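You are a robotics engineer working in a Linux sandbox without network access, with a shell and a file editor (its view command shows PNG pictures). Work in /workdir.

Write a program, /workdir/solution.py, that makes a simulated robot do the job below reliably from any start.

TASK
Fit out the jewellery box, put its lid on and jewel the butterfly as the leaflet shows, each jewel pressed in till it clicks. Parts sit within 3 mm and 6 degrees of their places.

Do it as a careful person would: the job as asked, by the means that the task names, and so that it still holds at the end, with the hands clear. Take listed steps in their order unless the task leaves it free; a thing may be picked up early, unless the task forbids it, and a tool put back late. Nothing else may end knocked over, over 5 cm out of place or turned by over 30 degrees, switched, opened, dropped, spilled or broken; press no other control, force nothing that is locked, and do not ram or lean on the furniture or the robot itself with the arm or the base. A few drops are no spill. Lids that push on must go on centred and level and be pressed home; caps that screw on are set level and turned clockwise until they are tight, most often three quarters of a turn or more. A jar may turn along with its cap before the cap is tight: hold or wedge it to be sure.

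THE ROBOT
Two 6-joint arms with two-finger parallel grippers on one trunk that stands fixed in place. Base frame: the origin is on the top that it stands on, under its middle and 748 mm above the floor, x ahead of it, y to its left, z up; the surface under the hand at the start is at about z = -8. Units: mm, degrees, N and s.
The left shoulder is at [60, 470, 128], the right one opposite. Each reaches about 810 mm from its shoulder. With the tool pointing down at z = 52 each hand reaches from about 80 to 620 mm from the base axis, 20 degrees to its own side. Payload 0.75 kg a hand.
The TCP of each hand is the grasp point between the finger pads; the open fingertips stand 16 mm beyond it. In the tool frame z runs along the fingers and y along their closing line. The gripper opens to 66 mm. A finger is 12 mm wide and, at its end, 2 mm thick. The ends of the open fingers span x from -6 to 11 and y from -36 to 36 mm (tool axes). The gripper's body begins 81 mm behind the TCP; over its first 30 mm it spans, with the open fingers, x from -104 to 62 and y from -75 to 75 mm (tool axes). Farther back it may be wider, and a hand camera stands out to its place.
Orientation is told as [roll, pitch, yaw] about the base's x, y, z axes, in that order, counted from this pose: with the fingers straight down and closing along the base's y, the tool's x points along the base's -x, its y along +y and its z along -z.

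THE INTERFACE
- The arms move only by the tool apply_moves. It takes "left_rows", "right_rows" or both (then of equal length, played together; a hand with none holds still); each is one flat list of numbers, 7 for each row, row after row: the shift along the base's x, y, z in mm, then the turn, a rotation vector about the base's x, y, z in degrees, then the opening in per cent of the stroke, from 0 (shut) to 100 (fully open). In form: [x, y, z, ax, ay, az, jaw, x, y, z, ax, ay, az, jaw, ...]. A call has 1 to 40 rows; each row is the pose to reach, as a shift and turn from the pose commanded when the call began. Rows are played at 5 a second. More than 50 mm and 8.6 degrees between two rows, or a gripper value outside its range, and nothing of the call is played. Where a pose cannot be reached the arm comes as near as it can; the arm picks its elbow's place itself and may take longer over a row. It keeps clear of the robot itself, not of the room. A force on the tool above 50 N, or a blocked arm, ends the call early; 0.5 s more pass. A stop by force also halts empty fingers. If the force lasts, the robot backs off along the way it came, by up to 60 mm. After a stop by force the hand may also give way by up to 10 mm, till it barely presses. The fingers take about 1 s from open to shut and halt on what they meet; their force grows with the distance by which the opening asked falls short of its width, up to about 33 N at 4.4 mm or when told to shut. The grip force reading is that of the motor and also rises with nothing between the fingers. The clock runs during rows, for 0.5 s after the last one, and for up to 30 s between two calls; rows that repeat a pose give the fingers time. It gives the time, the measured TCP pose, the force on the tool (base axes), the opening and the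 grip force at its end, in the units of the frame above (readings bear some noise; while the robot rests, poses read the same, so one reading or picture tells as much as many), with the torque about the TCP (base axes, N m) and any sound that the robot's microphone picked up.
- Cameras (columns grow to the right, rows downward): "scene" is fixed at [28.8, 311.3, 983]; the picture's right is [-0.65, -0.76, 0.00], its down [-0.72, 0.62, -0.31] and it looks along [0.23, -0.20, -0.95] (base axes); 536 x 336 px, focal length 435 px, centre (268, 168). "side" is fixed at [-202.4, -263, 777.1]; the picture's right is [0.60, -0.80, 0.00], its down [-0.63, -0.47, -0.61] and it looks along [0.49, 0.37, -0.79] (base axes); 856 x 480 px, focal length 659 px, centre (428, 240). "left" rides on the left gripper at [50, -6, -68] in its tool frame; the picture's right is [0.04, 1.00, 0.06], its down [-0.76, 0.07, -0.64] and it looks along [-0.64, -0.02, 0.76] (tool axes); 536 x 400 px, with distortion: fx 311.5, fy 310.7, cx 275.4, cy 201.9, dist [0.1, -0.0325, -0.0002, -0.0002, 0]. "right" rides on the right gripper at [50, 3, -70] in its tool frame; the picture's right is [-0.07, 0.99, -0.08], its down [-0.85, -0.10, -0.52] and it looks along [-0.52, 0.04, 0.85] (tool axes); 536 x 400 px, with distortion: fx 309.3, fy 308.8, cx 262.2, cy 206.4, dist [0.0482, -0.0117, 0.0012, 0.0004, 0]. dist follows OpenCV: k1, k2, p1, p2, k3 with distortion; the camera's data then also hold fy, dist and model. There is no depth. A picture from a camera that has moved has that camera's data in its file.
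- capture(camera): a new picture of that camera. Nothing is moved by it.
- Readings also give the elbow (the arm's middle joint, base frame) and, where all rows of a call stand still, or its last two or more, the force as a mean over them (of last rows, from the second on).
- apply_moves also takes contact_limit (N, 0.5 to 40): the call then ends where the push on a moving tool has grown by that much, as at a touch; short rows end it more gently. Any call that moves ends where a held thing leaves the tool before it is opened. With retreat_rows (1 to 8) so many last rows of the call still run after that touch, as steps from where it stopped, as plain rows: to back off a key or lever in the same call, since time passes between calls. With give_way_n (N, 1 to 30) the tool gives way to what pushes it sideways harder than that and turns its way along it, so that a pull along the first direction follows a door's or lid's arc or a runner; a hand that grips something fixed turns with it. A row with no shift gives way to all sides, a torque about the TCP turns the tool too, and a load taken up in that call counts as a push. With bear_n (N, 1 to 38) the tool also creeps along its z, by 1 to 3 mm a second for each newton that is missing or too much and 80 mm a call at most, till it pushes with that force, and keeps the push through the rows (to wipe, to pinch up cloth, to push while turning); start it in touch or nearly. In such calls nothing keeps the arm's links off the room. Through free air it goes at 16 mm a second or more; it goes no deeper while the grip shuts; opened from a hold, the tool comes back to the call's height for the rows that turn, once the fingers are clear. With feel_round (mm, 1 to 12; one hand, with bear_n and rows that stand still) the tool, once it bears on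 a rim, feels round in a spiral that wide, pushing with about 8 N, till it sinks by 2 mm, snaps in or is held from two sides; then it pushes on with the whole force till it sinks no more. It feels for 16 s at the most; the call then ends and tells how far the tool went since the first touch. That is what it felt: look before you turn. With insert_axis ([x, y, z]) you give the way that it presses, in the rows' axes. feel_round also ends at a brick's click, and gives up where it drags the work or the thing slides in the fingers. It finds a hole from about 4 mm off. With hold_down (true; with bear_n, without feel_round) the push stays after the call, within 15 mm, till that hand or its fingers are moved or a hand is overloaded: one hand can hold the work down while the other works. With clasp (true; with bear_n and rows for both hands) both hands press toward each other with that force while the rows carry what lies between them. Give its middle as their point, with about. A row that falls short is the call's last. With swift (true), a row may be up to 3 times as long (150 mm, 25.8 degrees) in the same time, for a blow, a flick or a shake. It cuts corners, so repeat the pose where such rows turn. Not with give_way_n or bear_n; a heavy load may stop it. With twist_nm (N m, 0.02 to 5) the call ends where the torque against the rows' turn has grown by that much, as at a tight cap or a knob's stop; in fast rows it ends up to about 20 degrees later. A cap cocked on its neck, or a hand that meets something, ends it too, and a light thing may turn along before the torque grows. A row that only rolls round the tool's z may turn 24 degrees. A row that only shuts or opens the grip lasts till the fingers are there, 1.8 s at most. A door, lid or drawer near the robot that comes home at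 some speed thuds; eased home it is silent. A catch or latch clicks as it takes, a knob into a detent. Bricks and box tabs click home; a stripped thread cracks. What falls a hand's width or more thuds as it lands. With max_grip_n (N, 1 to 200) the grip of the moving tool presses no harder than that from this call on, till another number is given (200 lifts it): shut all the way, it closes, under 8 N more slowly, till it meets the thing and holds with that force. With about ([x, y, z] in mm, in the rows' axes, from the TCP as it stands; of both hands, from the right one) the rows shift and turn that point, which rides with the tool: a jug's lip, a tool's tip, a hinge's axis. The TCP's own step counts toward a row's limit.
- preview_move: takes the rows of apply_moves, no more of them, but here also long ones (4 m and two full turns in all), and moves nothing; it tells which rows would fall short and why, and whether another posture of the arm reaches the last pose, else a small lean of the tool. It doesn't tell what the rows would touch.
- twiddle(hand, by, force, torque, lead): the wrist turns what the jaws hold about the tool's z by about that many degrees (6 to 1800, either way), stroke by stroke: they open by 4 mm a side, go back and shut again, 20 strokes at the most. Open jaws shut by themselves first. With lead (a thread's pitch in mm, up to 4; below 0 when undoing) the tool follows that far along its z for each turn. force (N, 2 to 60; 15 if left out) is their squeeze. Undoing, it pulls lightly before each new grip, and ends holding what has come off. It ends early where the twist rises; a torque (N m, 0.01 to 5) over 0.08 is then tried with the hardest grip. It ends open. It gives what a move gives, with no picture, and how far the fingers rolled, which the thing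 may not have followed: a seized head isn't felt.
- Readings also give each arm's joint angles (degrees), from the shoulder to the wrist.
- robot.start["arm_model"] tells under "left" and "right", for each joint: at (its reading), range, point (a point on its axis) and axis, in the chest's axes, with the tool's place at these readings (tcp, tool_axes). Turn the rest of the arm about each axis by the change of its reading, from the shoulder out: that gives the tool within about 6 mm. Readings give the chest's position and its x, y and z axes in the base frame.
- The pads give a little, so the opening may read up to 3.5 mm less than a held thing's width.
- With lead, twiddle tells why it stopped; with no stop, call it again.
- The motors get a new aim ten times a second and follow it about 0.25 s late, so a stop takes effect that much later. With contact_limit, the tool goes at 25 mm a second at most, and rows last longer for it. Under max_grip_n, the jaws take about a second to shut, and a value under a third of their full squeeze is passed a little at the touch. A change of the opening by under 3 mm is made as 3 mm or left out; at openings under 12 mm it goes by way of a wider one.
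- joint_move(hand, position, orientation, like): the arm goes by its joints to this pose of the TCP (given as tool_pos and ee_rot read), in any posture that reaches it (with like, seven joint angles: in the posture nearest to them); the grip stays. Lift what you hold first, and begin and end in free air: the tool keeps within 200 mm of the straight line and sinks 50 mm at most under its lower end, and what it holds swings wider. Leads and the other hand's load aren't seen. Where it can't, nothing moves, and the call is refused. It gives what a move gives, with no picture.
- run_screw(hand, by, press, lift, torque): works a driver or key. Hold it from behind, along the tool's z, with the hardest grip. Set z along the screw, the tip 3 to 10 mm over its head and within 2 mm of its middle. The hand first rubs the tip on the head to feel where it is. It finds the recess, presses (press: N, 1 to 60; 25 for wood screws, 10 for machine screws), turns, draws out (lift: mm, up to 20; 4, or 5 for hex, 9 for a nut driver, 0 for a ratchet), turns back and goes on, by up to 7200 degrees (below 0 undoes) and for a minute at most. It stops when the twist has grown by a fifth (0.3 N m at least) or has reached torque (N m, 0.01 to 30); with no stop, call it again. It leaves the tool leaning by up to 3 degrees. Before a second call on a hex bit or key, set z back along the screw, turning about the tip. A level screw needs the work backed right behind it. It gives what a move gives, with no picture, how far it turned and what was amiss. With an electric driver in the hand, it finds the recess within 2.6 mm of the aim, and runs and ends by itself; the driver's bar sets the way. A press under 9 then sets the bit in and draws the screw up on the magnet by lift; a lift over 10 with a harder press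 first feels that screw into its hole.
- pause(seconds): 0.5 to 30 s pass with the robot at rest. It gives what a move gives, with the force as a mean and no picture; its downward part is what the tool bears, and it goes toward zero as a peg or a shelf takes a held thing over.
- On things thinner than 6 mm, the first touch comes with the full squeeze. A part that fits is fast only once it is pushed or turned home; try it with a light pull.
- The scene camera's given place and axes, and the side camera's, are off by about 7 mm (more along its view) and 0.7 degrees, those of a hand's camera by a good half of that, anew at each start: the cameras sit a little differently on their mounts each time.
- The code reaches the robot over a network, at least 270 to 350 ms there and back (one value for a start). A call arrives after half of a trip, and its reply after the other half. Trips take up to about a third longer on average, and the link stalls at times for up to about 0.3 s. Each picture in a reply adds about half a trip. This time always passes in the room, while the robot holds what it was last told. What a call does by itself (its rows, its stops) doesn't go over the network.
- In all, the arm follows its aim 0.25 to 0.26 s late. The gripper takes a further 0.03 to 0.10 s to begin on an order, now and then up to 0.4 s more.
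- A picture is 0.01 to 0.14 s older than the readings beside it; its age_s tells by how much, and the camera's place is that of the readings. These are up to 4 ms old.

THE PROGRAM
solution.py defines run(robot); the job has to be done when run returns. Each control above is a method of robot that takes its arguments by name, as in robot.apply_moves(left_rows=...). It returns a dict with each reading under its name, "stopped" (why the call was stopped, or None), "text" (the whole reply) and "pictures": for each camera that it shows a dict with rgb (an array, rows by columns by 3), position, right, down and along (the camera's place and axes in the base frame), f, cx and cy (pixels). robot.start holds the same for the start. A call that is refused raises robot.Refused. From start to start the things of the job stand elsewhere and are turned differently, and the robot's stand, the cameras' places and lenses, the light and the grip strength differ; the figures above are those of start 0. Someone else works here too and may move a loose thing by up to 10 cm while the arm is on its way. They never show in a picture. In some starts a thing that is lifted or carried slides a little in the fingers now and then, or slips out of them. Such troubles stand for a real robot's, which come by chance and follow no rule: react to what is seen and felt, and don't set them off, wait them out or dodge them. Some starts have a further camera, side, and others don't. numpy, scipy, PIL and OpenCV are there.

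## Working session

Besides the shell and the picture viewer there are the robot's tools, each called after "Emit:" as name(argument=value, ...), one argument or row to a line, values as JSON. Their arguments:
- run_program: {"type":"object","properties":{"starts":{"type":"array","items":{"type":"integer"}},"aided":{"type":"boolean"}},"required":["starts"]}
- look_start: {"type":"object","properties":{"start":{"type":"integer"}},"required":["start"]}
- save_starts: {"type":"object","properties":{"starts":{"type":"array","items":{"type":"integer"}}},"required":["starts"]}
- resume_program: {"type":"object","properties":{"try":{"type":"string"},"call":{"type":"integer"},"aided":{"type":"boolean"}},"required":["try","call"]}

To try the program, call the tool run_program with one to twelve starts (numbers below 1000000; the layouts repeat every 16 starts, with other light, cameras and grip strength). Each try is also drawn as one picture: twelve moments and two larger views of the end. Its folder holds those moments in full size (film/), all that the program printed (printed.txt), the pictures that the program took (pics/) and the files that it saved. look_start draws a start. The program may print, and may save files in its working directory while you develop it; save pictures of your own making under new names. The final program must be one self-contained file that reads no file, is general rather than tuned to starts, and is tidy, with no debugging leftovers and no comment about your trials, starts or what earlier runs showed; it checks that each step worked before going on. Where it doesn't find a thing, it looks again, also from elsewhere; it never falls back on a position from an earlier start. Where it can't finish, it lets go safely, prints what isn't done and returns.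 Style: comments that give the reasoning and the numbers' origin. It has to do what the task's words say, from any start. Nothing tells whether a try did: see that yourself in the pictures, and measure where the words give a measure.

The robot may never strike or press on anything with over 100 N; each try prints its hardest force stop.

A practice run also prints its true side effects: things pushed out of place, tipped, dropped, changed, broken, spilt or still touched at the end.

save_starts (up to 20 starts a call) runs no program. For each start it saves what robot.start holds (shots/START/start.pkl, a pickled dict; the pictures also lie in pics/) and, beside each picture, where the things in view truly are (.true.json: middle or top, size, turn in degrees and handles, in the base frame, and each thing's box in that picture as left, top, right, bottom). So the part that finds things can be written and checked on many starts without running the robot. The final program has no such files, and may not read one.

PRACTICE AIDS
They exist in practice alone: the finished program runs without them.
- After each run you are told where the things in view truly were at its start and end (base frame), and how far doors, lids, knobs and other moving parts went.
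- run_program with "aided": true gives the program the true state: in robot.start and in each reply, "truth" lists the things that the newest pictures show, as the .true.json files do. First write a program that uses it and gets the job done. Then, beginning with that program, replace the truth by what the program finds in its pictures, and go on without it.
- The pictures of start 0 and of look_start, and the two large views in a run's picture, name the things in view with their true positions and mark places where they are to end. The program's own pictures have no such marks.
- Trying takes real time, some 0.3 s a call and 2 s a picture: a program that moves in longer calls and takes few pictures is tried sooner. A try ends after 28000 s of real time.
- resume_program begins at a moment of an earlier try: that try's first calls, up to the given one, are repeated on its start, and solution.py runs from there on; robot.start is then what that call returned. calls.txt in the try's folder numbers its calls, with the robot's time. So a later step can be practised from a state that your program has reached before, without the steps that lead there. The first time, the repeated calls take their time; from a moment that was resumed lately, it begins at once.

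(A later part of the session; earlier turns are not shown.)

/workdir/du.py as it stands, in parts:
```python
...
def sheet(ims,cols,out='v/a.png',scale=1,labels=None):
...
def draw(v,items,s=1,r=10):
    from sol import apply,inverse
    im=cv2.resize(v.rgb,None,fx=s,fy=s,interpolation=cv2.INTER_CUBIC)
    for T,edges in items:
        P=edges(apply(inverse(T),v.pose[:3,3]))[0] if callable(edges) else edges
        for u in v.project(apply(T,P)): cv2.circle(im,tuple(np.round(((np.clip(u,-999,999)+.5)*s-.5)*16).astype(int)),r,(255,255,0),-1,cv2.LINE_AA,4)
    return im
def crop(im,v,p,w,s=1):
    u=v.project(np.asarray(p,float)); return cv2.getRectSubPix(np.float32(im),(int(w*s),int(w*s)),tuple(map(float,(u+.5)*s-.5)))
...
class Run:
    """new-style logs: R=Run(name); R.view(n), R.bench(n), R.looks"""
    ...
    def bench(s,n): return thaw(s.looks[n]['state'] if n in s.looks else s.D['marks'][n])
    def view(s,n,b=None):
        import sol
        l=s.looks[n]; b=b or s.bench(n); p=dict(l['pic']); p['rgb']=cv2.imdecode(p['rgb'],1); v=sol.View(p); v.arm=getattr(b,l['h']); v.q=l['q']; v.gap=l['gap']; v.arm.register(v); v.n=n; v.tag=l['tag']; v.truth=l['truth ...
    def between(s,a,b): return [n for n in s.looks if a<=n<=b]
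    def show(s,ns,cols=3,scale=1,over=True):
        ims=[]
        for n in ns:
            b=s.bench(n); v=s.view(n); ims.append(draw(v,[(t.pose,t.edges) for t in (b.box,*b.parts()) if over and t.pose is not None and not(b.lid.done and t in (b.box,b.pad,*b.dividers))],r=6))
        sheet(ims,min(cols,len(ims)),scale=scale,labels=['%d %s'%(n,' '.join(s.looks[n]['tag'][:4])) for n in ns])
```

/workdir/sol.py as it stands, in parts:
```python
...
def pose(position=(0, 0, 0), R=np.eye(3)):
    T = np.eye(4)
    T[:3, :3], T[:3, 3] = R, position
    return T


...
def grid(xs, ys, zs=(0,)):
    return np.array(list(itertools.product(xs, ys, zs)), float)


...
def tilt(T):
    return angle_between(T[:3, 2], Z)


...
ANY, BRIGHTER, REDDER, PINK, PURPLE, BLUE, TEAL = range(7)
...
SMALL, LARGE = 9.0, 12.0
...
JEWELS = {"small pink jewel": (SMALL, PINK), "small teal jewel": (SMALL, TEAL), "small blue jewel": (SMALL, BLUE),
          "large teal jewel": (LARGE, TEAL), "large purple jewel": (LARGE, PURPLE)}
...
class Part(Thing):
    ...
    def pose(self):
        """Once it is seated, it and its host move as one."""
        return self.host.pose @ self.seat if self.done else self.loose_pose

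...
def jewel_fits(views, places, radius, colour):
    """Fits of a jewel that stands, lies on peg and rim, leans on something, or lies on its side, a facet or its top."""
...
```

```bash
cd /workdir && cat src/45_things.py
```

```text
# ---------------------------------------------------------------------------------------------
# The things on the bench: how each is recognised, gripped and seated.
# ---------------------------------------------------------------------------------------------

COARSE, FINE = (16, 10, 6, 3, 2, 2), (8, 5, 3, 2, 2)       # reaches of a fit, in pixels
JEWELS = {"small pink jewel": (SMALL, PINK), "small teal jewel": (SMALL, TEAL), "small blue jewel": (SMALL, BLUE),
          "large teal jewel": (LARGE, TEAL), "large purple jewel": (LARGE, PURPLE)}


def best_fit(fits, least_share):
    """The fit that explains the most edges, with a fine for those that it misses; None if all are poor."""
    return max((fit for fit in fits if fit.share > least_share and fit.found > 10),
               key=lambda fit: fit.found * (1 - 0.4 / fit.share), default=None)


class Thing:
    """A thing with edges for the camera, and blocks (lowest corner, highest corner) to keep clear of."""

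    rounding = 0.0
    height_doubt = 0.3           # against that of its place

    def __init__(self, name, blocks):
        self.name, self.blocks = name, np.array(blocks, float)
        self.hull = np.vstack([grid(*block.T) for block in self.blocks])
        self.pose, self.lost = None, True
        self.guests = []         # the parts that are seated in it

    def bare(self, edges, eye):
        """Those of its edges that its guests do not hide."""
        return unhidden(edges, eye, [bounds(apply(part.seat, part.hull), 1) for part in self.guests])

    def distances(self, points):
        """How far each point is from each block; below zero it is inside."""
        local = apply(inverse(self.pose), points).reshape(-1, 1, 3)
        out = np.maximum(self.blocks[:, 0] - local, local - self.blocks[:, 1])
        aside = norm(out[..., :2].clip(0)) + out[..., :2].max(2).clip(None, 0) - self.rounding
        out = np.stack([aside, out[..., 2]], -1)
        return norm(out.clip(0)) + out.max(2).clip(None, 0)

    def track(self, views, doubt, least_share=0.6):
        """Correct its place by about so many mm, and its yaw by half as many degrees. False if it is not there."""
        spread = np.array([1, 1, self.height_doubt, 0.01, 0.01, 0.5]) * doubt
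        fits = [fit_pose(views, self.edges, self.pose, spread, reaches, axes=pose(R=self.pose[:3, :3].T))
                for reaches in ([COARSE, FINE] if doubt > 2 else [FINE])]
        # Where few edges show, the long reach may catch a wrong one: so a jump has to explain clearly more of them.
        fit = max(fits, key=lambda fit: fit.share - 0.01 * norm(fit.values[:2]))
        if not best_fit([fit], least_share):
            return False
        self.pose = fit.pose
        return True


class Box(Thing):
    def __init__(self):
        super().__init__("box", BOX_BLOCKS)

    def edges(self, eye):
        return self.bare(box_edges(eye), eye)

    def clasp_votes(self, view):
        """Above zero if the picture shows the bright clasp on the -y wall or bare wood on the other."""
        votes = 0.0
        for side in (1, -1):
            wall = grid((-6, 0, 6, -36, -30, -24, 24, 30, 36), (-side * (BOX_Y + 1),), (31, 35, 39))
            pixels = view.project(apply(self.pose, wall)).reshape(3, -1, 2)
            eye = apply(inverse(self.pose), view.pose[:3, 3]) - wall.mean(0)
            seen = view.shows(pixels).all(1)
            if angle_between(eye, -side * Y) < 75 and seen[0] and seen[1:].any():
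                middle, *beside = sample(view.rgb, pixels[seen])[..., 1].mean(1)
                votes += side * np.clip(middle / (np.mean(beside) + 1e-6) - 1.25, -0.2, 0.2)
        return votes


class Board(Thing):
    edges = staticmethod(board_edges)

    def __init__(self):
        super().__init__("board", [((-BOARD_X, -BOARD_Y, 0), (BOARD_X, BOARD_Y, BOARD_TOP))])


class Grasp:
    """The tool's pose in a part's frame: spun about the part's z, rolled, and leant about the closing line."""

    def __init__(self, tip, spin, lean, width, cost=0.0, roll=0.0):
        R = rot_z(spin) @ rot(X * roll) @ rot_y(lean) @ FINGERS_DOWN
        self.pose, self.lean, self.width, self.cost = pose(tip - R @ TIP, R), lean, width, cost


class Part(Thing):
    """A thing that has to be brought to its seat, a pose in the frame of its host."""

    host = seat = None
    pressed = doubtful = False
    pushes = rests = 0           # how often it has been pushed on in its seat, and set down on the table
    nudges = np.outer((0, 0, 1.5, -1.5), X)  # where it does not go in, it is tried again, then to the sides
    symmetry = (0, 180)          # turns about its z that make no difference
    least_share = 0.8            # of its edges that have to be seen to recognise it
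    look_from = 160.0
    sight_lines = (-Z, -Z)       # the ways to look at it, in its own frame
    most_lean = 30               # of the fingers, while they seat it
    drop = 0.0                   # it is let go this far over its seat
    guided = (-4.5, 3.5)         # if it stops between these heights over that, it has found its way in
    squeeze = 200.0              # N to grip it with at most; this much means no limit
    press = 16.0                 # N to push it home with
    leeway = (2.5, 2.5, 2.5, 4, 2, 3)        # how far it may be seen off its seat, along and about its own axes
    in_seat = 0                  # beyond its leeway but within this, it is pushed into place and not taken out

    def __init__(self, name, blocks):
        super().__init__(name, blocks)
        self.kinds = [name]

    @property
    def done(self):
        return self.host is not None and self in self.host.guests

    @property
    def pose(self):
        """Once it is seated, it and its host move as one."""
        return self.host.pose @ self.seat if self.done else self.loose_pose

    @pose.setter
    def pose(self, T):
        if self.done:
            self.host.pose = T @ inverse(self.seat)
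        self.loose_pose = T

    def alike(self, T):
        return [T @ pose(R=rot_z(yaw)) for yaw in self.symmetry]

    def off_seat(self):
        """Shift and turn from its seat."""
        return min((pose_twist(inverse(T) @ self.pose) for T in self.alike(self.host.pose @ self.seat)),
                   key=lambda off: norm(off[3:]))

    def within(self, limits):
        return (np.abs(self.off_seat()) < limits).all()

    def way_in(self, seat):
        """Stretches of poses over its seat, in that frame; after each it is felt whether the part went along."""
        return [[pose(Z * 9.7), pose(Z * 6.7)]]          # a jewel's peg and the lid's lip are 6 mm deep

    def turns_left(self, tilt):
        """How many more times it has to be turned over if it is let go at this tilt."""
        return 0 if tilt < 1 else np.inf

    def held_edges(self, grip, gap):
        return self.edges

    def in_hand(self, view, grip, fresh):
        """A fit of how it sits in the fingers. The grip has the tool's axes and lies where the fingers press.

        One picture can hardly tell a shift across the fingers from one along them. A fresh grip errs across them;
        later on, the part can have slid toward their tips or swivelled.
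        """
        spread, shifts = np.array(self.slack, float), (2 * X, -2 * X)
        if not fresh:
            spread[[0, 2]], shifts = (0.25 * spread[0], 3), (4 * Z, -4 * Z)
        starts = [0 * X, *shifts, *np.outer((2.5, -2.5), spread * np.eye(6)[4])]
        fitted = partial(fit_pose, [view], self.held_edges(grip, view.gap), self.pose, spread, axes=grip)
        return max(fitted(FINE), fitted(COARSE, starts), key=lambda fit: fit.score)

    def in_host(self, views):
        """A fit of it in its seat or lodged over that, where the box and the other parts hide much of it; or None."""
        def fitted(edges, place, spread, reaches):
            def showing(eye):
                own = edges(eye)
                return unhidden((apply(place, own[0]), *own), apply(place, eye), blocks)[1:]

            return fit_pose(views, showing, self.host.pose @ place, spread, reaches)

        blocks = [*self.host.blocks] + [bounds(apply(part.seat, part.hull)) for part in self.host.guests]
        return (best_fit([fitted(self.seated_edges, self.seat, (2, 2, 1, 0.5, 0.3, 2), FINE)], 0.9 * self.least_share)
                or best_fit([fitted(self.edges, self.seat @ T, (3, 2, 4, 4, 4, 2), COARSE) for T in self.lodgings()],
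                            self.least_share))


class Divider(Part):
    look_from = 200.0
    sight_lines = ((0, 0.45, -1), (0, -0.45, -1))
    nudges = np.outer((0, 0, 2, -2), Y)
    guided = (-4.5, 6)
    press = 12.0
    slack = (2, 0.3, 1, 0.5, 1.5, 1)
    leeway, in_seat = (3, 2.5, 3, 4, 2, 3), (4, 3, 10, 6, 6, 3)

    def __init__(self, name, half):
        super().__init__(name, [np.outer((-1, 1), (half, DIVIDER_HALF, DIVIDER_TOP))])
        self.half = half

    def way_in(self, seat):
        # It has only a millimetre of play, so it goes in aslant, well clear of the wall at its lower end. That end
        # then leans on the wall while the other end comes down, which therefore cannot miss. Farther down it
        # levels out, or it would wedge, and circles to find its slots.
        rim = BOX_TOP - FLOOR
        entry = [(4.8, 0, rim + 16), (4.8, 0, rim + 12), (-3.6, 0, rim), (-3.6, 0, rim - 3)]
        way = [shifted(self.slanted(np.interp(z, (rim - 17, rim - 3), (0, -8)), 0), (x, y, z))
               for x, y, z in (*entry, *helix(rim - 3.5, rim - 27, 2) * MIRROR_X)]
        return [way[:20], way[20:36], way[36:]]

    def slanted(self, first, second):
        """Its pose over the seat when its two ends are so high."""
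        return pose(Z * ((first + second) / 2 - DIVIDER_TOP),
                    rot_y(np.degrees(np.arcsin((first - second) / 2 / self.half)))) @ pose(Z * DIVIDER_TOP)

    def edges(self, eye):
        return divider_edges(self.half, eye)

    seated_edges = edges

    def held_edges(self, grip, gap):
        """In the hand's shadow it may be no lighter than what is behind it."""
        return partial(divider_edges, self.half, sign=ANY)

    def grasps(self):
        # An end or a notch close to the camera shows how it sits in the fingers. 10 mm deep leaves the
        # fingertips above the clips and the jewels.
        places = (0, -14, 46, -46) if self.half > 70 else (-16, -22, -30, 16, 28)
        return [Grasp((x, 0, DIVIDER_TOP - 10), 0, lean, 2 * DIVIDER_HALF, 0.25 * abs(x - places[self.half < 70]))
                for x in places for lean in range(-30, 31, 10)]

    def lodgings(self):
        """Each end may be down, on its ribs or on the rim."""
        return [self.slanted(*ends) for ends in itertools.product((0, 14, 28, 40), repeat=2)]

    def recognise(self, views):
        starts = [(x, y, 0, 0, pitch) for x, y, pitch in np.vstack([(0, 0, 0), 7 * np.eye(3), -7 * np.eye(3)])]
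        fit = fit_pose(views, self.edges, self.pose, (6, 6, 3, 0.1, 6, 4), COARSE, starts)
        return best_fit([fit], 0.85 * self.least_share)


class Pad(Part):
    edges, seated_edges = staticmethod(pad_edges), staticmethod(partial(pad_edges, in_cell=True))
    least_share = 0.55
    most_lean = 20
    drop = 14.0                  # any lower, the opening fingers would take hold of the dividers beside it
    squeeze = 8.0                # the full grip sinks the thin fingertips so deep that they can get caught in it
    press = 8.0
    slack = (1.5, 0.2, 1, 0.5, 4, 0.5)
    leeway, in_seat = (1.7, 2.4, 3.5, 5, 5, 5.6), (6, 5, 9, 12, 12, 10)

    def __init__(self):
        super().__init__("ring pad", [(-PAD_HALVES, PAD_HALVES)])

    def way_in(self, seat):
        # It passes the rim (40) well clear of it, then moves over its cell above the dividers (28). The ribs leave it
        # less than a millimetre to either side, so it circles as it comes down between them.
        y = 5 * seat[1, 1]
        return [[pose(point) for point in ((0, y, 47), (0, y, 37), Z * 34, *helix(30, 18, 1.6), Z * 17)]]

    def grasps(self):
        found = []
        for spin, lean in itertools.product((0, 90), range(-180, 180, 10)):
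            up = (rot_z(spin) @ rot_y(lean))[:, 2]
            surface = 1 / np.abs(up / PAD_HALVES).max()
            found.append(Grasp(up * (surface - 13), spin, lean, 2 * PAD_HALVES[0 if spin else 1]))
        return found

    def held_edges(self, grip, gap):
        def squashed(eye):
            points, directions, signs = pad_edges(eye / scale)
            return points * scale, unit(directions * scale), signs

        # The jaws read about a millimetre less than its width, and it bulges a little.
        scale = np.where(np.abs(grip[:3, 1]) > 0.7, (gap + 1) / 2 / PAD_HALVES, 1.02)
        return squashed

    def lodgings(self):
        """It may stick on its way down, or be tipped toward or onto any side."""
        tips = np.vstack([(0, 0, 0), ring(22, 4), ring(44, 4), ring(90, 4)])
        return [pose(Z * z, rot(tip)) for tip in tips for z in (8, 16, 24)]

    def turns_left(self, tilt):
        return tilt / 40 if tilt < 30 else 1 + abs(tilt - 90) / 40 if tilt < 115 else np.inf

    def recognise(self, views):
        places = grid(*[np.arange(-12.5, 13, 2.5)] * 2, (-11, -5, 0, 5, 11)) + self.pose[:3, 3]
        guesses = []
        for face, count in ((np.eye(3), 4), (rot_y(90), 3), (rot(X * 90), 3), (rot_y(180), 2)):
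            guesses += match(views, pad_edges, [rot_z(yaw) @ face for yaw in range(0, 360, 11)], places, 1.5)[:count]
        fits = [fit_pose(views, pad_edges, T, (4, 4, 4, 10, 10, 10), COARSE) for T in guesses]
        return best_fit(fits, self.least_share)


class Lid(Part):
    symmetry = (0,)
    look_from = 220.0
    most_lean = 20
    nudges = np.vstack([(0, 0, 0), ring(1.4, 4), ring(2.6, 6)])
    press = 24.0
    slack = (2, 1, 2, 2, 3, 2)               # how far it may be off in the fingers, along and about the tool's axes
    leeway = (150, 150, 2.5, 1.5, 1.2, 60)   # level and at this height, its lip can only be inside the box

    def __init__(self):
        super().__init__("lid", [((-BOX_X, -BOX_Y, -LID_FACE), (BOX_X, BOX_Y, 0)), HANDLE_BLOCK])

    def edges(self, eye):
        return self.bare(lid_edges(eye), eye)

    def grasps(self):
        return [Grasp(Z * (4 + abs(lean) / 12), spin, lean, 15) for spin in (90, 270) for lean in range(-20, 21, 10)]

    def recognise(self, views):
        return best_fit([fit_pose(views, self.edges, self.pose, (8, 8, 5, 4, 4, 4), (24,) + COARSE)], 0.75)


class Jewel(Part):
    """A jewel, or a spot that may be one. Its kinds are those that it could still turn out to be."""

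    symmetry = range(0, 360, 15)
    height_doubt = 0.05          # a quarter of a pixel in its size would already be a millimetre
    look_from = 140.0
    most_lean = 10
    guided = (-8, 3.5)
    press = 44.0
    slack = (1.2, 0.3, 0.3, 0.3, 0.5, 0.1)
    leeway = (4, 4, 5, 8, 8, 180)            # its click tells the rest

    def __init__(self, kinds, T):
        super().__init__("jewel", [((0, 0, -BEZEL), (0, 0, 2 * BEZEL))])
        self.pose, self.lost = T, False
        self.narrow_to(kinds)

    def narrow_to(self, kinds):
        self.kinds = kinds
        radii, colours = zip(*[JEWELS[kind] for kind in kinds])
        self.rounding, self.colour = max(radii), colours[0] if len(set(colours)) == 1 else ANY
        self.hull = np.vstack([ring(PEG_RADIUS - 0.5, 16, -PEG_END), ring(0.96 * self.rounding, 24, -BEZEL),
                               ring(self.rounding, 24, BEZEL), ring(self.rounding / 2, 8, BEZEL + self.rounding / 2)])

    def distances(self, points):
        """A grey spot may be no jewel at all, so it is kept clear of but never bars the way."""
        return super().distances(points).clip(1 if len(self.kinds) == len(JEWELS) else -np.inf)

    def near(self, others, distance):
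        return any(norm((self.pose - other.pose)[:3, 3]) < distance for other in others)

    def edges(self, eye):
        """Seen aslant from above, the far facets mirror what is behind them, so their edge is left out."""
        edges = points, _, signs = jewel_edges(self.rounding, self.colour, eye)
        far = (signs != ANY) & (points[:, :2] @ unit(eye[:2]) < -0.3 * self.rounding)
        return select(edges, ~far) if 27 < angle_between(eye, Z) < 50 and tilt(self.pose) < 20 else edges

    def grasps(self):
        # From above the tips stop short of the bezel's foot; from the side they go well past its widest part.
        found = [Grasp(rot_y(lean)[:, 2] * -(1.7 + 2.3 * np.sin(np.radians(lean)) ** 2), 0, lean, 2 * self.rounding)
                 for lean in range(-180, 180, 5)]
        # If one of its sides is hard against something, it can still be pinched between its peg and its rim or top.
        for roll, lean in itertools.product((45, -45, 90, -90), range(-180, 180, 15)):
            _, across, up = (rot(X * roll) @ rot_y(lean)).T
            low, high = np.sort(self.hull @ across)[[0, -1]]
            found.append(Grasp(across * (low + high) / 2 - 6.5 * up, 0, lean, high - low, 40, roll))
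        return found

    def turns_left(self, tilt):
        # Up to 55 degrees it falls onto peg and rim, up to 105 onto its side, and beyond that back onto its crown.
        return 0 if tilt < 1 else 1 + abs(tilt - 35) / 200 if tilt < 52 else 2 + (max(tilt - 95, 0) / 10) ** 2

    def in_host(self, views):
        """Once it has clicked, it need only be seen standing there."""
        fit = fit_pose(views, self.edges, self.host.pose @ self.seat, (1.5, 1.5, 1, 0.01, 0.01, 0.01), FINE)
        return best_fit([fit], 0.6) if self.pressed else None

    def recognise(self, views):
        places = grid(*[np.arange(-10.5, 11, 1.5)] * 2, (-6, -3, 0, 3)) + self.pose[:3, 3]
        fits = {kind: max(jewel_fits(views, places, *JEWELS[kind]), key=lambda fit: fit.worth) for kind in self.kinds}
        best = max(fits, key=lambda kind: fits[kind].worth)
        fit = fits[best]
        # Wood and cloth fit up to 0.62 of the edges, a jewel from 0.72 on. On a facet it shows only a sliver of colour.
        self.doubtful = fit.share > 0.62
        if fit.share < 0.68 or fit.colours < (0.5 if 100 < tilt(fit.pose) < 150 else 0.65):
            return None
        # The farther it is turned over, the less its stone shows; face down it shows only its size.
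        least = fit.worth - np.interp(tilt(fit.pose), (50, 100, 120), (0, 0.06, 1))
        self.narrow_to([kind for kind in fits if JEWELS[kind][0] == JEWELS[best][0] and fits[kind].worth >= least])
        return fit


def jewel_fits(views, places, radius, colour):
    """Fits of a jewel that stands, lies on peg and rim, leans on something, or lies on its side, a facet or its top."""
    edges = partial(jewel_edges, radius, colour)
    for slant, loose in ((0, 0), (74 - 3.3 * radius, 3), (68, 5), (93, 2), (132, 6), (180, 0)):
        turns = [rot_z(yaw) @ rot_y(slant) for yaw in range(0, 360, 20 if loose else 360)]
        for T in match(views, edges, turns, places, 0.8)[:2]:
            fit = fit_pose(views, edges, T, (3, 3, 2, 3 * loose + 0.01, loose + 0.01, 0.01), FINE)
            fit.colours = true_colours(views, edges, fit.pose, colour)
            # The metal mirrors its surroundings. So colours count for less than edges, and a standing jewel, whose
            # bezel hardly shows against the ground, gets a head start.
            fit.worth = fit.share * np.sqrt(fit.colours) * (1 if slant else 1.25)
            yield fit


def true_colours(views, edges, T, colour):
    """For a jewel at this pose: the share of its edges that have the stone's colour, or none, just inside them."""
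    right = [0.0]
    for view in views:
        seen = inverse(view.pose) @ T
        points, directions, signs = edges(inverse(seen)[:3, 3])
        pixels, normals = view.trace(seen, points, directions)
        # Colours bleed across an edge, yet a stone may show as no more than a sliver: so two depths are tried.
        inside = pixels + np.multiply.outer((1.2, 2.6), normals) * view.focal[0] / seen[2, 3]
        tints = {hue: tint(sample(view.rgb, inside), hue) for hue in HUES}
        most = np.max(list(tints.values()), 0)
        stone = (tints[colour] > 0.22) * tints[colour] / most.clip(0.22)
        right += list(np.where(signs == ANY, most[1] < 0.35, stone.max(0))[view.shows(pixels)])
    return np.mean(right)
```

```bash
cd /workdir && cat src/50_bench.py
```

```text
# ---------------------------------------------------------------------------------------------
# The bench: how the hands get about without touching anything, and how they are calibrated.
# ---------------------------------------------------------------------------------------------

CRUISE = 105.0           # of the lowest point of hand and load over the table; the lidded box is 82 mm high


def finger_points(gap):
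    """Points on the outside of both fingers, which widen like wedges from their tips (tool frame)."""
    points = WEDGE + Y * gap / 2
    return np.vstack([points, points * MIRROR_Y])


WEDGE = np.array([(x, y, TIP[2] - back) for back in (0, 3, 6, 10, 15, 21, 28, 36, 45, 54)
                  for x in np.linspace(-3.5 - 0.36 * back, 7.5 + 0.2 * back, 4) for y in (0.1 * back, 2 + 0.44 * back)])


def hand_turn(yaw, lean=(0, 0, 0)):
    """The fingers pointing down, turned by the yaw and then leant by a rotation vector."""
    return rot(lean) @ rot_z(yaw) @ FINGERS_DOWN


class Bench:
    """The arms and the things, with the ways to look at those and to calibrate on them."""

    def __init__(self, robot):
        self.robot = robot
        self.left, self.right = self.arms = Arm(robot, "left"), Arm(robot, "right")
        self.working = None
        self.table = -5.0
        self.box, self.board, self.lid, self.pad = Box(), Board(), Lid(), Pad()
        self.dividers = [Divider("long divider", 80.5), Divider("short divider", 55.5), Divider("short divider", 55.5)]
        self.jewels = []
        self.sightings = []
        self.blanks = []         # places where a part was looked for in vain
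        self.failures = []       # poses of a hand at which a grip or a fitting went wrong

    def parts(self):
        return [*self.dividers, self.pad, self.lid, *self.jewels]

    def placed(self, but=None):
        """The things that are known to lie about, but for one and its guests."""
        moving = [self.left.load, self.right.load] + ([but, *but.guests] if but else [])
        return [thing for thing in (self.box, self.board, *self.parts()) if not thing.lost and thing not in moving]

    def gaps(self, points, but=None):
        """How near these points come to the trunk, to the leaflet and to each block of the things close by."""
        # The leaflet stands behind the kit and leans back; the wall here is a safe stand-in for it.
        behind = max([420] + [apply(thing.pose, thing.hull)[:, 0].max() + 15 for thing in self.placed()
                              if thing is but or thing not in self.jewels])
        gaps = [(norm(points[:, :2]) - np.interp(points[:, 2], (55, 70), (TRUNK_RADIUS, POST_RADIUS))).min(),
                behind + (points @ (-1, 0, 0.5)).min() - 0.5 * self.table]
        for thing in self.placed(but):
            if norm(points - thing.pose[:3, 3]).min() < norm(thing.hull).max() + 60:
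                gaps += list(thing.distances(points).min(0))
        return np.array(gaps)

    def hand_gaps(self, T, opening, but=None):
        """The same for a hand, and the table. The coarse points of its body count as 8 mm nearer."""
        fingers, body = apply(T, finger_points(opening)), apply(T, HAND_POINTS)
        low = fingers[:, 2].min() - self.table       # they may well skim the table, but cannot go into it
        return np.r_[self.gaps(fingers, but), min(low, 3 * low) + 2,
                     self.gaps(body, but) - 8, body[:, 2].min() - self.table - 8]

    def nearer_arm(self, point):
        return min(self.arms, key=lambda arm: norm(arm.shoulder - point))

    def lifted(self, arm, T):
        return shifted(T, Z * max(self.table + CRUISE - arm.lowest(T), 0))

    def rise(self, arm):
        """Lift a hand. If it was stopped, it may have been by the trunk; 190 mm from that it is free to turn."""
        up = self.lifted(arm, arm.tool())
        arm.glide(up, step=20)
        if not arm.aim_known:
            arm.glide(shifted(up, unit(up[:3, 3] * (X + Y)) * max(190 - norm(up[:2, 3]), 0)), step=20)
            arm.rehome(arm.tool())

    def park(self):
        if self.working:
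            self.travel(self.working, pose((300, 1.15 * self.working.shoulder[1], 230), FINGERS_DOWN))
        self.working = None

    def travel(self, arm, T):
        """Bring a hand to a pose in free air, over the top of the things, while the other keeps out of the way."""
        if self.working is not arm:
            self.park()
        self.working = arm
        if not arm.aim_known:
            self.rise(arm)
        start = arm.tool()
        if norm((T - start)[:2, 3]) < 25 and np.abs(wrap(arm.joints_for(T) - arm.q)).max() < 15:
            return arm.glide(T, step=20)
        arm.swing(self.lifted(arm, start), self.lifted(arm, T), T)

    def viewpoints(self, arm, point, distance, aside=0.0):
        """Poses of a hand in reach, with their joints, from which its camera sees a point above the fingers."""
        sight = apply(arm.mount, unit((aside, -0.4 if arm.load else -0.22, 1)) * distance)
        leans = np.vstack([(0, 0, 0), ring(14, 6), ring(28, 8)])
        for yaw, lean in itertools.product(range(-180, 180, 20), leans):
            R = hand_turn(yaw, lean)
            T = pose(point - R @ sight, R)
            if arm.lowest(T) > self.table + (CRUISE if arm.load else 0.3 * min(distance, 200)) and arm.margin(T) > 3:
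                yield T, arm.joints_for(T)

    def hidden(self, point, T, arm):
        """Whether something stands between a point and the camera of a hand at this pose."""
        way = unit((T @ arm.mount)[:3, 3] - point)
        return self.gaps(point + np.outer(np.arange(24, 100, 3), way)).min() < 2

    def look_at(self, arm, point, distance, way=-Z, unlike=()):
        """A picture of a point, taken about along a way, with little travel, and not from where others were."""
        def cost(option):
            eye = (option[0] @ arm.mount)[:3, 3]
            crowd = sum(max(28 - angle_between(eye - point, view.pose[:3, 3] - point), 0) for view in unlike)
            return angle_between(point - eye, way) + 0.15 * np.abs(option[1] - arm.q).max() + 2 * crowd

        if arm.opening < STROKE and not arm.load:
            arm.jaws(STROKE)
        for stretch in (1, 1.25, 1.6, 2, 2.5):
            clear = (T for T, _ in sorted(self.viewpoints(arm, point, distance * stretch), key=cost)
                     if self.hand_gaps(T, STROKE).min() > 0.11 * min(distance, 200))
            options = list(itertools.islice(clear, 25))
            if options:
                self.travel(arm, min(options, key=lambda T: self.hidden(point, T, arm)))
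                return arm.look().without([arm.load] if arm.load else [])
        raise Trouble(f"the {arm.name} camera cannot get a view of {np.round(point)}")

    def circle(self, arm, point, count):
        """Pictures of a point from poses as unlike each other as can be, so that every joint's error shows."""
        options = []
        for distance, aside in itertools.product(range(220, 500, 50), (0, 0.4, -0.4)):
            if (distance < 330 and not aside) or len(options) < 60:
                options += [(T, q) for T, q in self.viewpoints(arm, point, distance, aside)
                            if angle_between((T @ arm.mount)[:3, 3] - point, Z) < 54
                            and self.hand_gaps(T, STROKE).min() > 24]
        if not options:
            return
        joints = np.array([q for _, q in options]) * (2, 1.5, 1, 2, 2, 1)
        chosen = [norm(joints - joints.mean(0)).argmin()]
        while len(chosen) < count:
            chosen.append(norm(joints[:, None] - joints[chosen]).min(1).argmax())
        for index in sorted(chosen, key=lambda index: joints[index, 5] * -np.sign(arm.q[5])):
            self.travel(arm, options[index][0])
            yield arm.look()

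    def height(self, thing):
        """How high the origin of box or lid is over the table."""
        return 0.0 if thing is self.box else LID_ON_BOX if self.lid.pressed else LID_FACE

    def spot(self, thing, views, middle, radius):
        """The box or the lid in pictures whose own pose may be centimetres and degrees off; or None."""
        middle = np.r_[middle[:2], self.table + self.height(thing)]
        guesses = scan(views, thing.edges(Z * 1000), middle, radius, range(0, 360, 4), 4, 4)
        fits = [fit_pose(views, thing.edges, T, (15, 15, 15, 4, 4, 4), COARSE, grid([0], [0], (-10, 0, 10)))
                for _, T in guesses]
        return best_fit([fit for fit in fits if fit.found > 170 - 8 * len(thing.guests)], 0.8)

    def sight(self, thing, view, middle, radius):
        fit = self.spot(thing, [view], middle, radius)
        if fit:
            self.sightings.append((thing, view, inverse(view.pose) @ fit.pose))
            thing.pose, thing.lost = level(fit.pose), False
        return fit

    def adjust(self):
        """Fit the arms' errors and the table's height so that box and lid lie level and alike in all pictures.

        True if all but one of them agree in the end; otherwise something was moved in between.
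        """
        spread = np.r_[np.tile([1, 0.5, 0.5, 3, 3, 4, 6, 6, 6, 0.5, 0.5, 0.5, 2, 2, 2, 0.4, 0.4, 0.4], 2), 8]
        pairs = np.array([(i, j) for i, j in itertools.combinations(range(len(self.sightings)), 2)
                          if self.sightings[i][0] is self.sightings[j][0]], int).reshape(-1, 2)
        heights = [self.height(thing) for thing, _, _ in self.sightings]

        def misses(values, scale):
            self.left.errors, self.right.errors, (rise,) = np.split(values * spread, (18, 36))
            self.table = rise - 5
            T = np.array([view.arm.tool(view.q) @ view.arm.mount @ seen for _, view, seen in self.sightings])
            places = np.c_[T[:, :2, 3], heading(T[:, :, 0].T)]
            apart = places[pairs[:, 0]] - places[pairs[:, 1]]
            apart[:, 2] = 2 * wrap(apart[:, 2], 180)
            # One picture gives a place to about 0.5 mm and a tilt to about 0.006.
            off = np.r_[(T[:, 2, 3] - heights - self.table) / 0.5, T[:, :2, 2].ravel() / 0.006, apart.ravel() / 1.5]
            return np.r_[np.sign(off) * scale * np.sqrt(np.log1p((off / scale) ** 2)), values]

        values = np.zeros(37)
        for scale in (20, 6, 1.5):
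            best = least_squares(misses, values, args=(scale,), max_nfev=15, ftol=1e-4)
            values = best.x
        misses(values, scale)
        for arm, slope in zip(self.arms, np.split(best.jac / spread, (18, 36), axis=1)):
            arm.certainty = slope.T @ slope
        seen_at = {}
        for thing, view, seen in self.sightings:
            view.arm.register(view)
            T = view.pose @ seen
            thing.pose = pose((*T[:2, 3], self.table + self.height(thing)), rot_z(heading(T[:3, 0])))
            seen_at.setdefault(thing, []).append(T[:2, 3])
        return sum((norm(places - np.median(places, 0)) > 5).sum() for places in seen_at.values()) < 2

    def polish(self, arm, views, things):
        """Refine an arm's errors on the edges of things that stand level, in pictures from all round."""
        def moved(k, values):
            *shift, yaw = values[18 + 4 * k:][:4]
            return things[k].pose @ pose(shift, rot_z(yaw))

        def place(view, k, values):
            return inverse(arm.tool(view.q, arm.errors + values[:18]) @ arm.mount) @ moved(k, values)

        views = [view for view in views if view.arm is arm]
        covariance = block_diag(np.linalg.inv(arm.certainty), *[np.diag([3, 3, 0.4, 2]) ** 2] * len(things))
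        fit = fit_edges([(view, thing.edges, partial(place, view, k))
                         for view in views for k, thing in enumerate(things)], covariance, FINE)
        arm.errors = arm.errors + fit.values[:18]
        for k, thing in enumerate(things):
            thing.pose = moved(k, fit.values)
        for view in views:
            arm.register(view)

    def calibrate(self):
        """Find the errors of cameras and arms, and where box and lid lie."""
        views = {arm: [] for arm in self.arms}
        for arm in self.arms:
            arm.rehome(shifted(arm.tool(), Z * 15))
            for opening in (20, 42, STROKE):
                arm.jaws(opening)
                views[arm].append(arm.look())
            arm.fit_mount(views[arm])
        self.working = self.right
        for _ in range(4):
            self.sightings, missing = [], [self.box, self.lid]
            for point in grid((280, 200, 340), (150, 400, 0, 570, 280, -150)):
                if missing:
                    view = self.look_at(self.left, point, 380)
                    missing = [thing for thing in missing if not self.sight(thing, view, point, 220)]
            if missing:
                raise Trouble(f"the {missing[0].name} is nowhere to be seen")
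            # The left hand sees the box both before and after the right one, so a move in between would show.
            for arm, thing, count in ((self.left, self.lid, 6), (self.left, self.box, 8),
                                      (self.right, self.box, 10), (self.left, self.box, 2)):
                for view in self.circle(arm, thing.pose[:3, 3] + Z * 30 * (thing is self.box), count):
                    self.sight(thing, view, thing.pose[:3, 3], 130)
                    views[arm].append(view)
            if self.adjust():
                for arm in self.arms:
                    arm.balance(views[arm])
                return
            self.left.errors = self.right.errors = np.zeros(18)
        raise Trouble("the pictures of box and lid do not agree")
```

```bash
cd /workdir && export OMP_NUM_THREADS=1 && python3 -c "
import du,sol
R=du.Run('037_start226')
ns=[n for a,b in ((519,526),(640,646),(2061,2065)) for n in R.between(a,b)]
print(ns)
R.show(ns,cols=4,scale=0.8,over=False)
"
```

```text
[520, 522, 524, 526, 640, 642, 644, 646, 2061, 2063, 2065]
```

View /workdir/v/a.png

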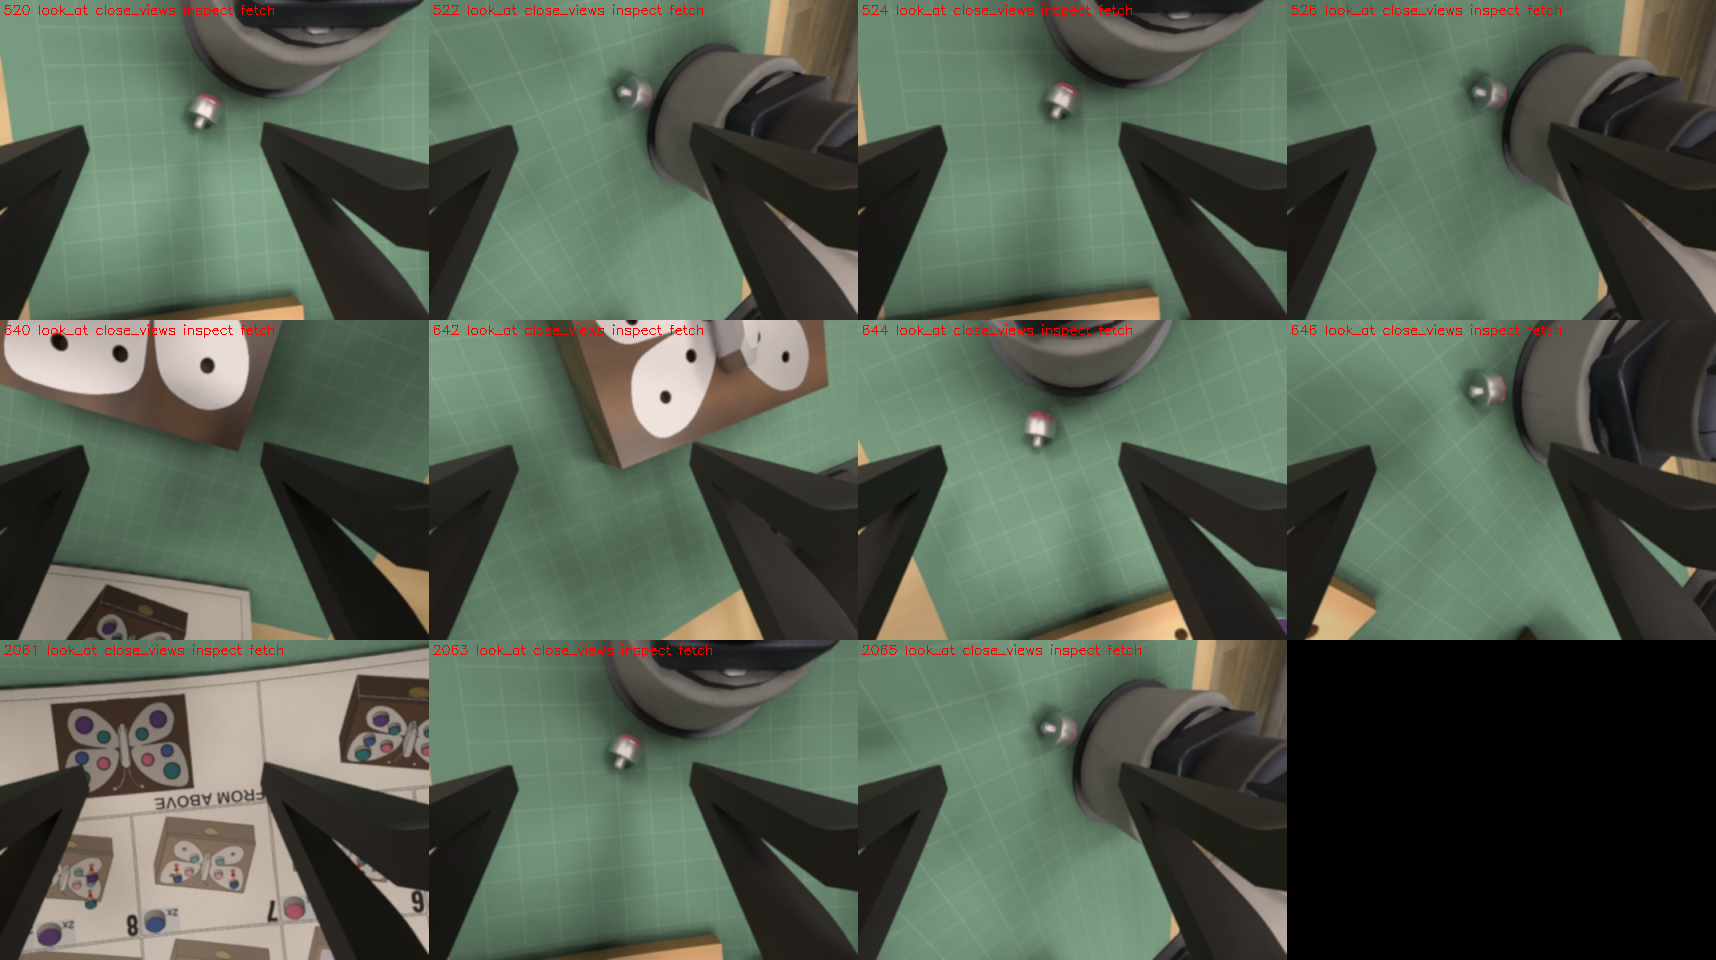

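```bash
cd /workdir && export OMP_NUM_THREADS=1 && cat > t98.py <<'E'
import du,sol,numpy as np
from sol import *
R=du.Run('037_start226')
ims=[]
for ns,place in (((520,522),(70.2,-42.3,12.7)),((524,526),(70.2,-42.3,12.7)),((644,646),(76.2,-30.5,12.7)),((2063,2065),(70,-45,12.7))):
    b=R.bench(ns[-1]); views=[R.view(n,b) for n in ns]
    print(ns,'table',b.table)
    places = grid(*[np.arange(-10.5, 11, 1.5)] * 2, (-6, -3, 0, 3)) + place
    fits=sorted(jewel_fits(views,places,*JEWELS['small pink jewel']),key=lambda f:-f.worth)
    for f in fits[:4]: print('  ',f.pose[:3,3].round(1),round(tilt(f.pose)),round(f.share,2),round(f.colours,2),round(f.worth,2),f.found)
    f=fits[0]
    for v in views:
        ims.append(du.crop(du.draw(v,[(f.pose,partial(jewel_edges,SMALL,PINK))],s=5,r=20),v,(69.3,-45.7,6),80,5))
du.sheet(ims,4)
E
python3 t98.py
```

```text
(520, 522) table -3.337380873672733
   [ 69.5 -45.7   8.1] 90 0.67 0.84 0.62 111
   [ 69.5 -45.9   8.1] 91 0.66 0.84 0.61 111
   [ 70.  -46.1   9. ] 180 0.58 0.99 0.58 73
   [ 67.4 -44.7   5.9] 83 0.59 0.84 0.54 102
(524, 526) table -3.337380873672733
   [ 69.5 -45.8   8.2] 90 0.65 0.82 0.59 108
   [ 69.5 -46.    8.3] 90 0.63 0.82 0.57 105
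   [ 67.4 -44.8   5.8] 84 0.6 0.84 0.55 107
   [ 67.7 -44.8   6.1] 78 0.58 0.81 0.52 104
(644, 646) table -3.337380873672733
   [ 70.6 -42.4   7.1] 139 0.52 0.97 0.51 66
   [ 65.2 -40.8  11.2] 129 0.52 0.94 0.5 65
   [ 67.7 -44.8   6.9] 0 0.59 0.37 0.45 60
   [ 65.4 -40.9   6.3] 180 0.41 0.91 0.39 52
(2063, 2065) table -3.337380873672733
   [ 69.3 -45.7   7.8] 91 0.66 0.83 0.6 111
   [ 69.4 -45.9   8. ] 91 0.66 0.81 0.6 111
   [ 67.2 -44.7   5.4] 85 0.59 0.85 0.54 103
   [ 67.3 -44.7   5.5] 85 0.59 0.84 0.54 103
```

View /workdir/v/a.png

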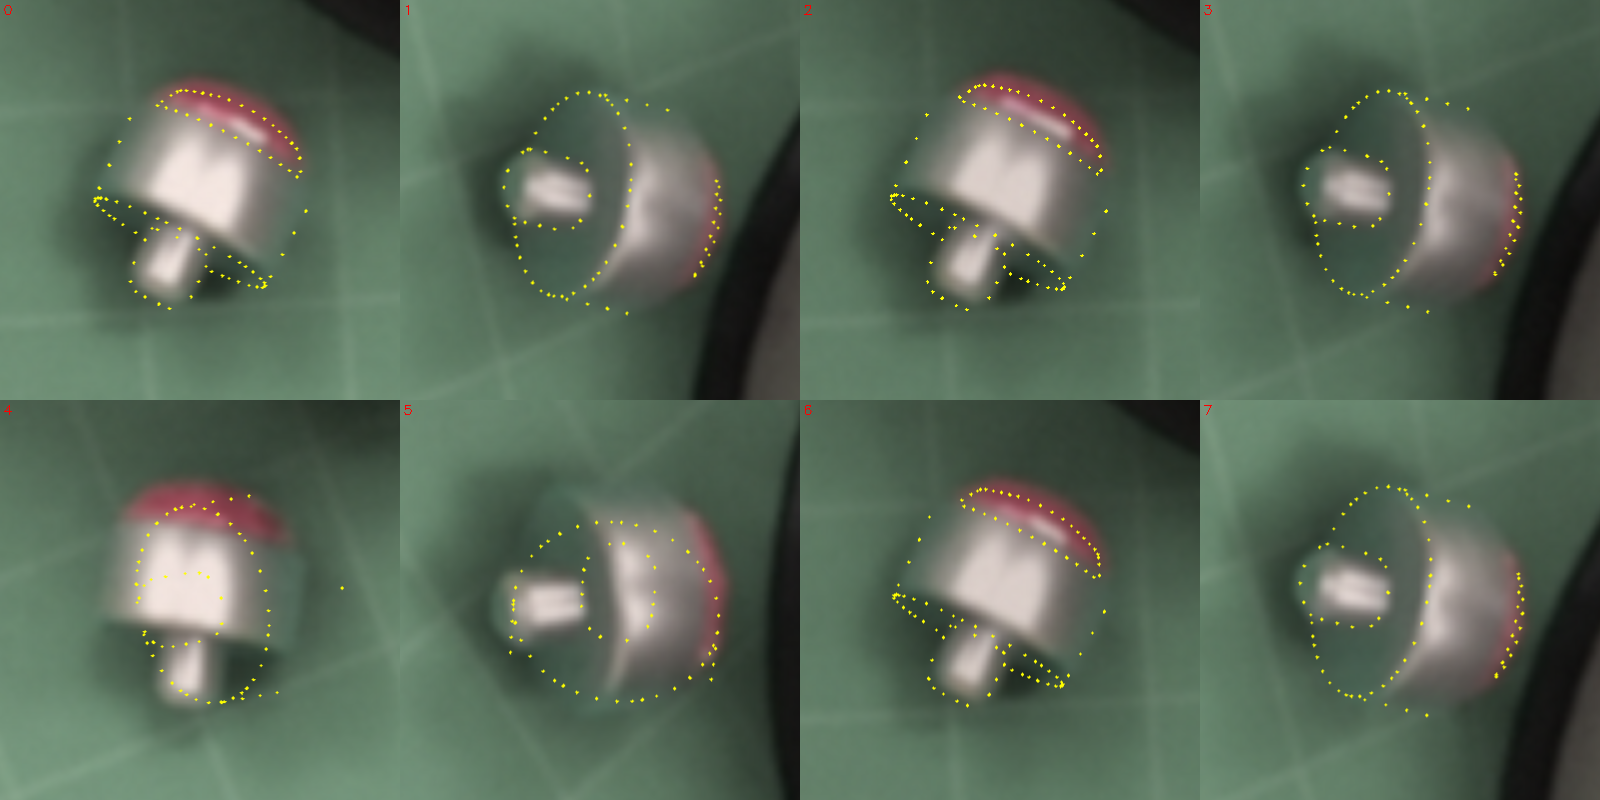

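```bash
cd /workdir && ls runs | cut -d_ -f1 | uniq -c | tail -15; cat dev_log.py | head -120; df -h . | tail -1
```

```text
     12 023
     12 024
     12 025
      1 026
     12 027
     12 028
      1 029
     12 030
     12 031
      1 032
     12 033
      1 034
      1 035
      1 036
     12 037
import pickle, time, traceback, zlib, base64, io, sys
np.set_printoptions(precision=1, suppress=True, linewidth=200)
LOG, MARKS, NOTES = [], {}, []
class Spy:
    def __init__(s, robot):
        s.r = robot; s.start = robot.start; s.Refused = robot.Refused; s.truth = robot.start.get('truth'); s.n = 0; s.t = 0
    def __getattr__(s, k):
        f = getattr(s.r, k)
        def g(**a):
            r = f(**a); s.n += 1; s.t = r.get('time_s', s.t)
            if k == 'capture': s.pic = r['pictures'][a['camera']]; s.truth = r.get('truth')
            else:
                LOG.append(dict(kind=k, n=s.n, args=a, tag=tags(), r={x: y for x, y in r.items() if x not in ('pictures', 'truth')}))
                for x in r['text'].split('\n'):
                    if 'heard' in x: note(x)
                if r['stopped']: note('STOPPED', r['stopped'], tags())
            return r
        return g
def tags():
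    f = sys._getframe(2); tag = []
    while f and len(tag) < 7:
        if f.f_code.co_name not in ('wrapped', 'play', 'follow'): tag.append(f.f_code.co_name)
        f = f.f_back
    return tag
def note(*a):
    NOTES.append('%d %.0fs ' % (SPY.n, SPY.t) + ' '.join('%.2f' % x if isinstance(x, float) else str(x) for x in a))
_look = Arm.look
def look(self):
    v = _look(self)
    p = dict(self.robot.pic); p['rgb'] = cv2.imencode('.png', np.asarray(p['rgb']))[1]
    v.n = self.robot.n
    LOG.append(dict(kind='look', n=self.robot.n, h=self.name, pic=p, truth=self.robot.truth, q=v.q, gap=v.gap, pose=v.pose, tag=tags(), state=freeze(BENCH)))
    return v
Arm.look = look
class Freezer(pickle.Pickler):
    def persistent_id(s, o):
        if isinstance(o, Spy): return 'SPY'
        if isinstance(o, View): return 'NOTHING'
        if isinstance(o, type) and globals().get(o.__name__) is o and o.__module__ == Arm.__module__: return o.__name__
class Thawer(pickle.Unpickler):
    def persistent_load(s, k): return globals().get(k)
def freeze(b):
    f = io.BytesIO(); s, b.sightings = b.sightings, []; Freezer(f).dump(b); b.sightings = s; return f.getvalue()
def mark(b, label=''):
    MARKS[b.robot.n] = freeze(b); note('MARK', label)
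def dump(b):
    mark(b, 'end'); pickle.dump(dict(log=LOG, marks=MARKS), open('log.pkl', 'wb')); open('notes.txt', 'w').write('\n'.join(NOTES) + '\n')
def begin(robot):
    global SPY, BENCH
    SPY = Spy(robot)
    if 'RESUME' in globals():
        SPY.n = RESUME[0]; BENCH = Thawer(io.BytesIO(zlib.decompress(base64.b64decode(RESUME[1])))).load()
    else: BENCH = Fitter(SPY)
    return BENCH
def tru(part):
    T = [t for t in SPY.truth or [] if t['name'].endswith(part.name)]
    if not T or part.pose is None: return ''
    t = min(T, key=lambda t: norm(t['centre'] - part.pose[:3, 3]))
    return 'TRUE %s %s y%d t%d' % (t['name'][:9], np.array(t['centre'], int), t['yaw'], t['tilt'])
def where(p): return 'None' if p.pose is None else '%s y%.0f t%.0f' % (p.pose[:3, 3], heading(p.pose[:3, 0]), tilt(p.pose))
def watch(cls, name, after, before=lambda *a, **k: None):
    f = getattr(cls, name)
    def wrapped(*a, **k):
        m = before(*a, **k); r = f(*a, **k); note(name, *after(r, m, *a, **k)); return r
    setattr(cls, name, wrapped)
_best_fit = best_fit
def best_fit(fits, least):
    global LAST
    f = _best_fit(fits, least); g = f or max(fits, key=lambda f: f.share, default=None)
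    LAST = g and '%.2f/%d %s' % (g.share, g.found, g.values[:6]); return f
_trouble = Trouble.__init__
def trouble_init(s, *a): note('TROUBLE', *a); _trouble(s, *a)
Trouble.__init__ = trouble_init
watch(Thing, 'track', lambda r, m, t, v, d, *_: (t.name, d, r or 'FAILED', LAST))
watch(Stock, 'find_clasp', lambda r, m, b: (np.array([b.box.clasp_votes(v) * 10 for t, v, _ in b.sightings if t is b.box]),))
watch(Part, 'in_host', lambda r, m, *a: (LAST,)); watch(Jewel, 'in_host', lambda r, m, *a: (LAST,))
watch(Arm, 'lower', lambda r, m, a, T, *_: ('from', m, 'to', (apply(a.tool(), TIP) - apply(T, TIP)) @ rot_z(heading(T[:3, 0])), 'push', a.push), lambda a, T, *_: (apply(a.tool(), TIP) - apply(T, TIP)) @ rot_z(heading(T[:3, 0])))
watch(Stock, 'inspect', lambda r, m, b, p, a: (a.name, r or 'FAILED', [k[:9] for k in p.kinds], where(p), tru(p), 'off %s' % p.off_seat() if p.host and norm(p.off_seat()[:3]) < 30 else ''))
watch(Stock, 'locate', lambda r, m, b, t, *a: (t.name, where(t), tru(t)))
watch(Stock, 'take_stock', lambda r, m, b, *a, **k: ('; '.join('%s %s' % (t.name, 'LOST' if t.lost else where(t)) for t in (b.board, *b.dividers) if not getattr(t, 'done', 0)), ' '.join('%s%d' % (j.pose[:2, 3].astype(int), len(j.kinds)) for j in b.jewels if not j.done)))
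watch(Planner, 'plan', lambda r, m, b, p: (r[0].name, 'lean', r[1].lean, 'at', apply(r[1].pose, TIP), 'cost', r[2].cost, 'open', r[2].opening, 'direct' if r[3] else 'VIA TABLE', '%.1fs' % (time.process_time() - m)), lambda *a: time.process_time())
watch(Fitter, 'check_hold', lambda r, m, b, a, v, **k: ('gap', a.gap, LAST, '' if r else 'UNSEEN', 'slid', (a.hold - inverse(a.grasp.pose))[:3, 3], pose_twist(a.hold @ a.grasp.pose)[3:], tru(a.load)))
watch(Fitter, 'press', lambda r, m, b, a, p: ('push', LOG[-2]['r'][a.name + '_wrist_force'][2], 'off', apply(inverse(p.host.pose @ p.seat), (a.tool() @ a.hold)[:3, 3] if a.load else apply(a.tool(), TIP) - Z * p.hull[:, 2].max()), 'clicks', int(a.clicked)))
watch(Fitter, 'push_home', lambda r, m, b, p: (p.name, 'ok' if p.pressed else 'JAMMED'))
watch(Bench, 'adjust', lambda r, m, b: (r or 'FAILED', len(b.sightings)))
/dev/vda        252G   31G   52G  38% /
```

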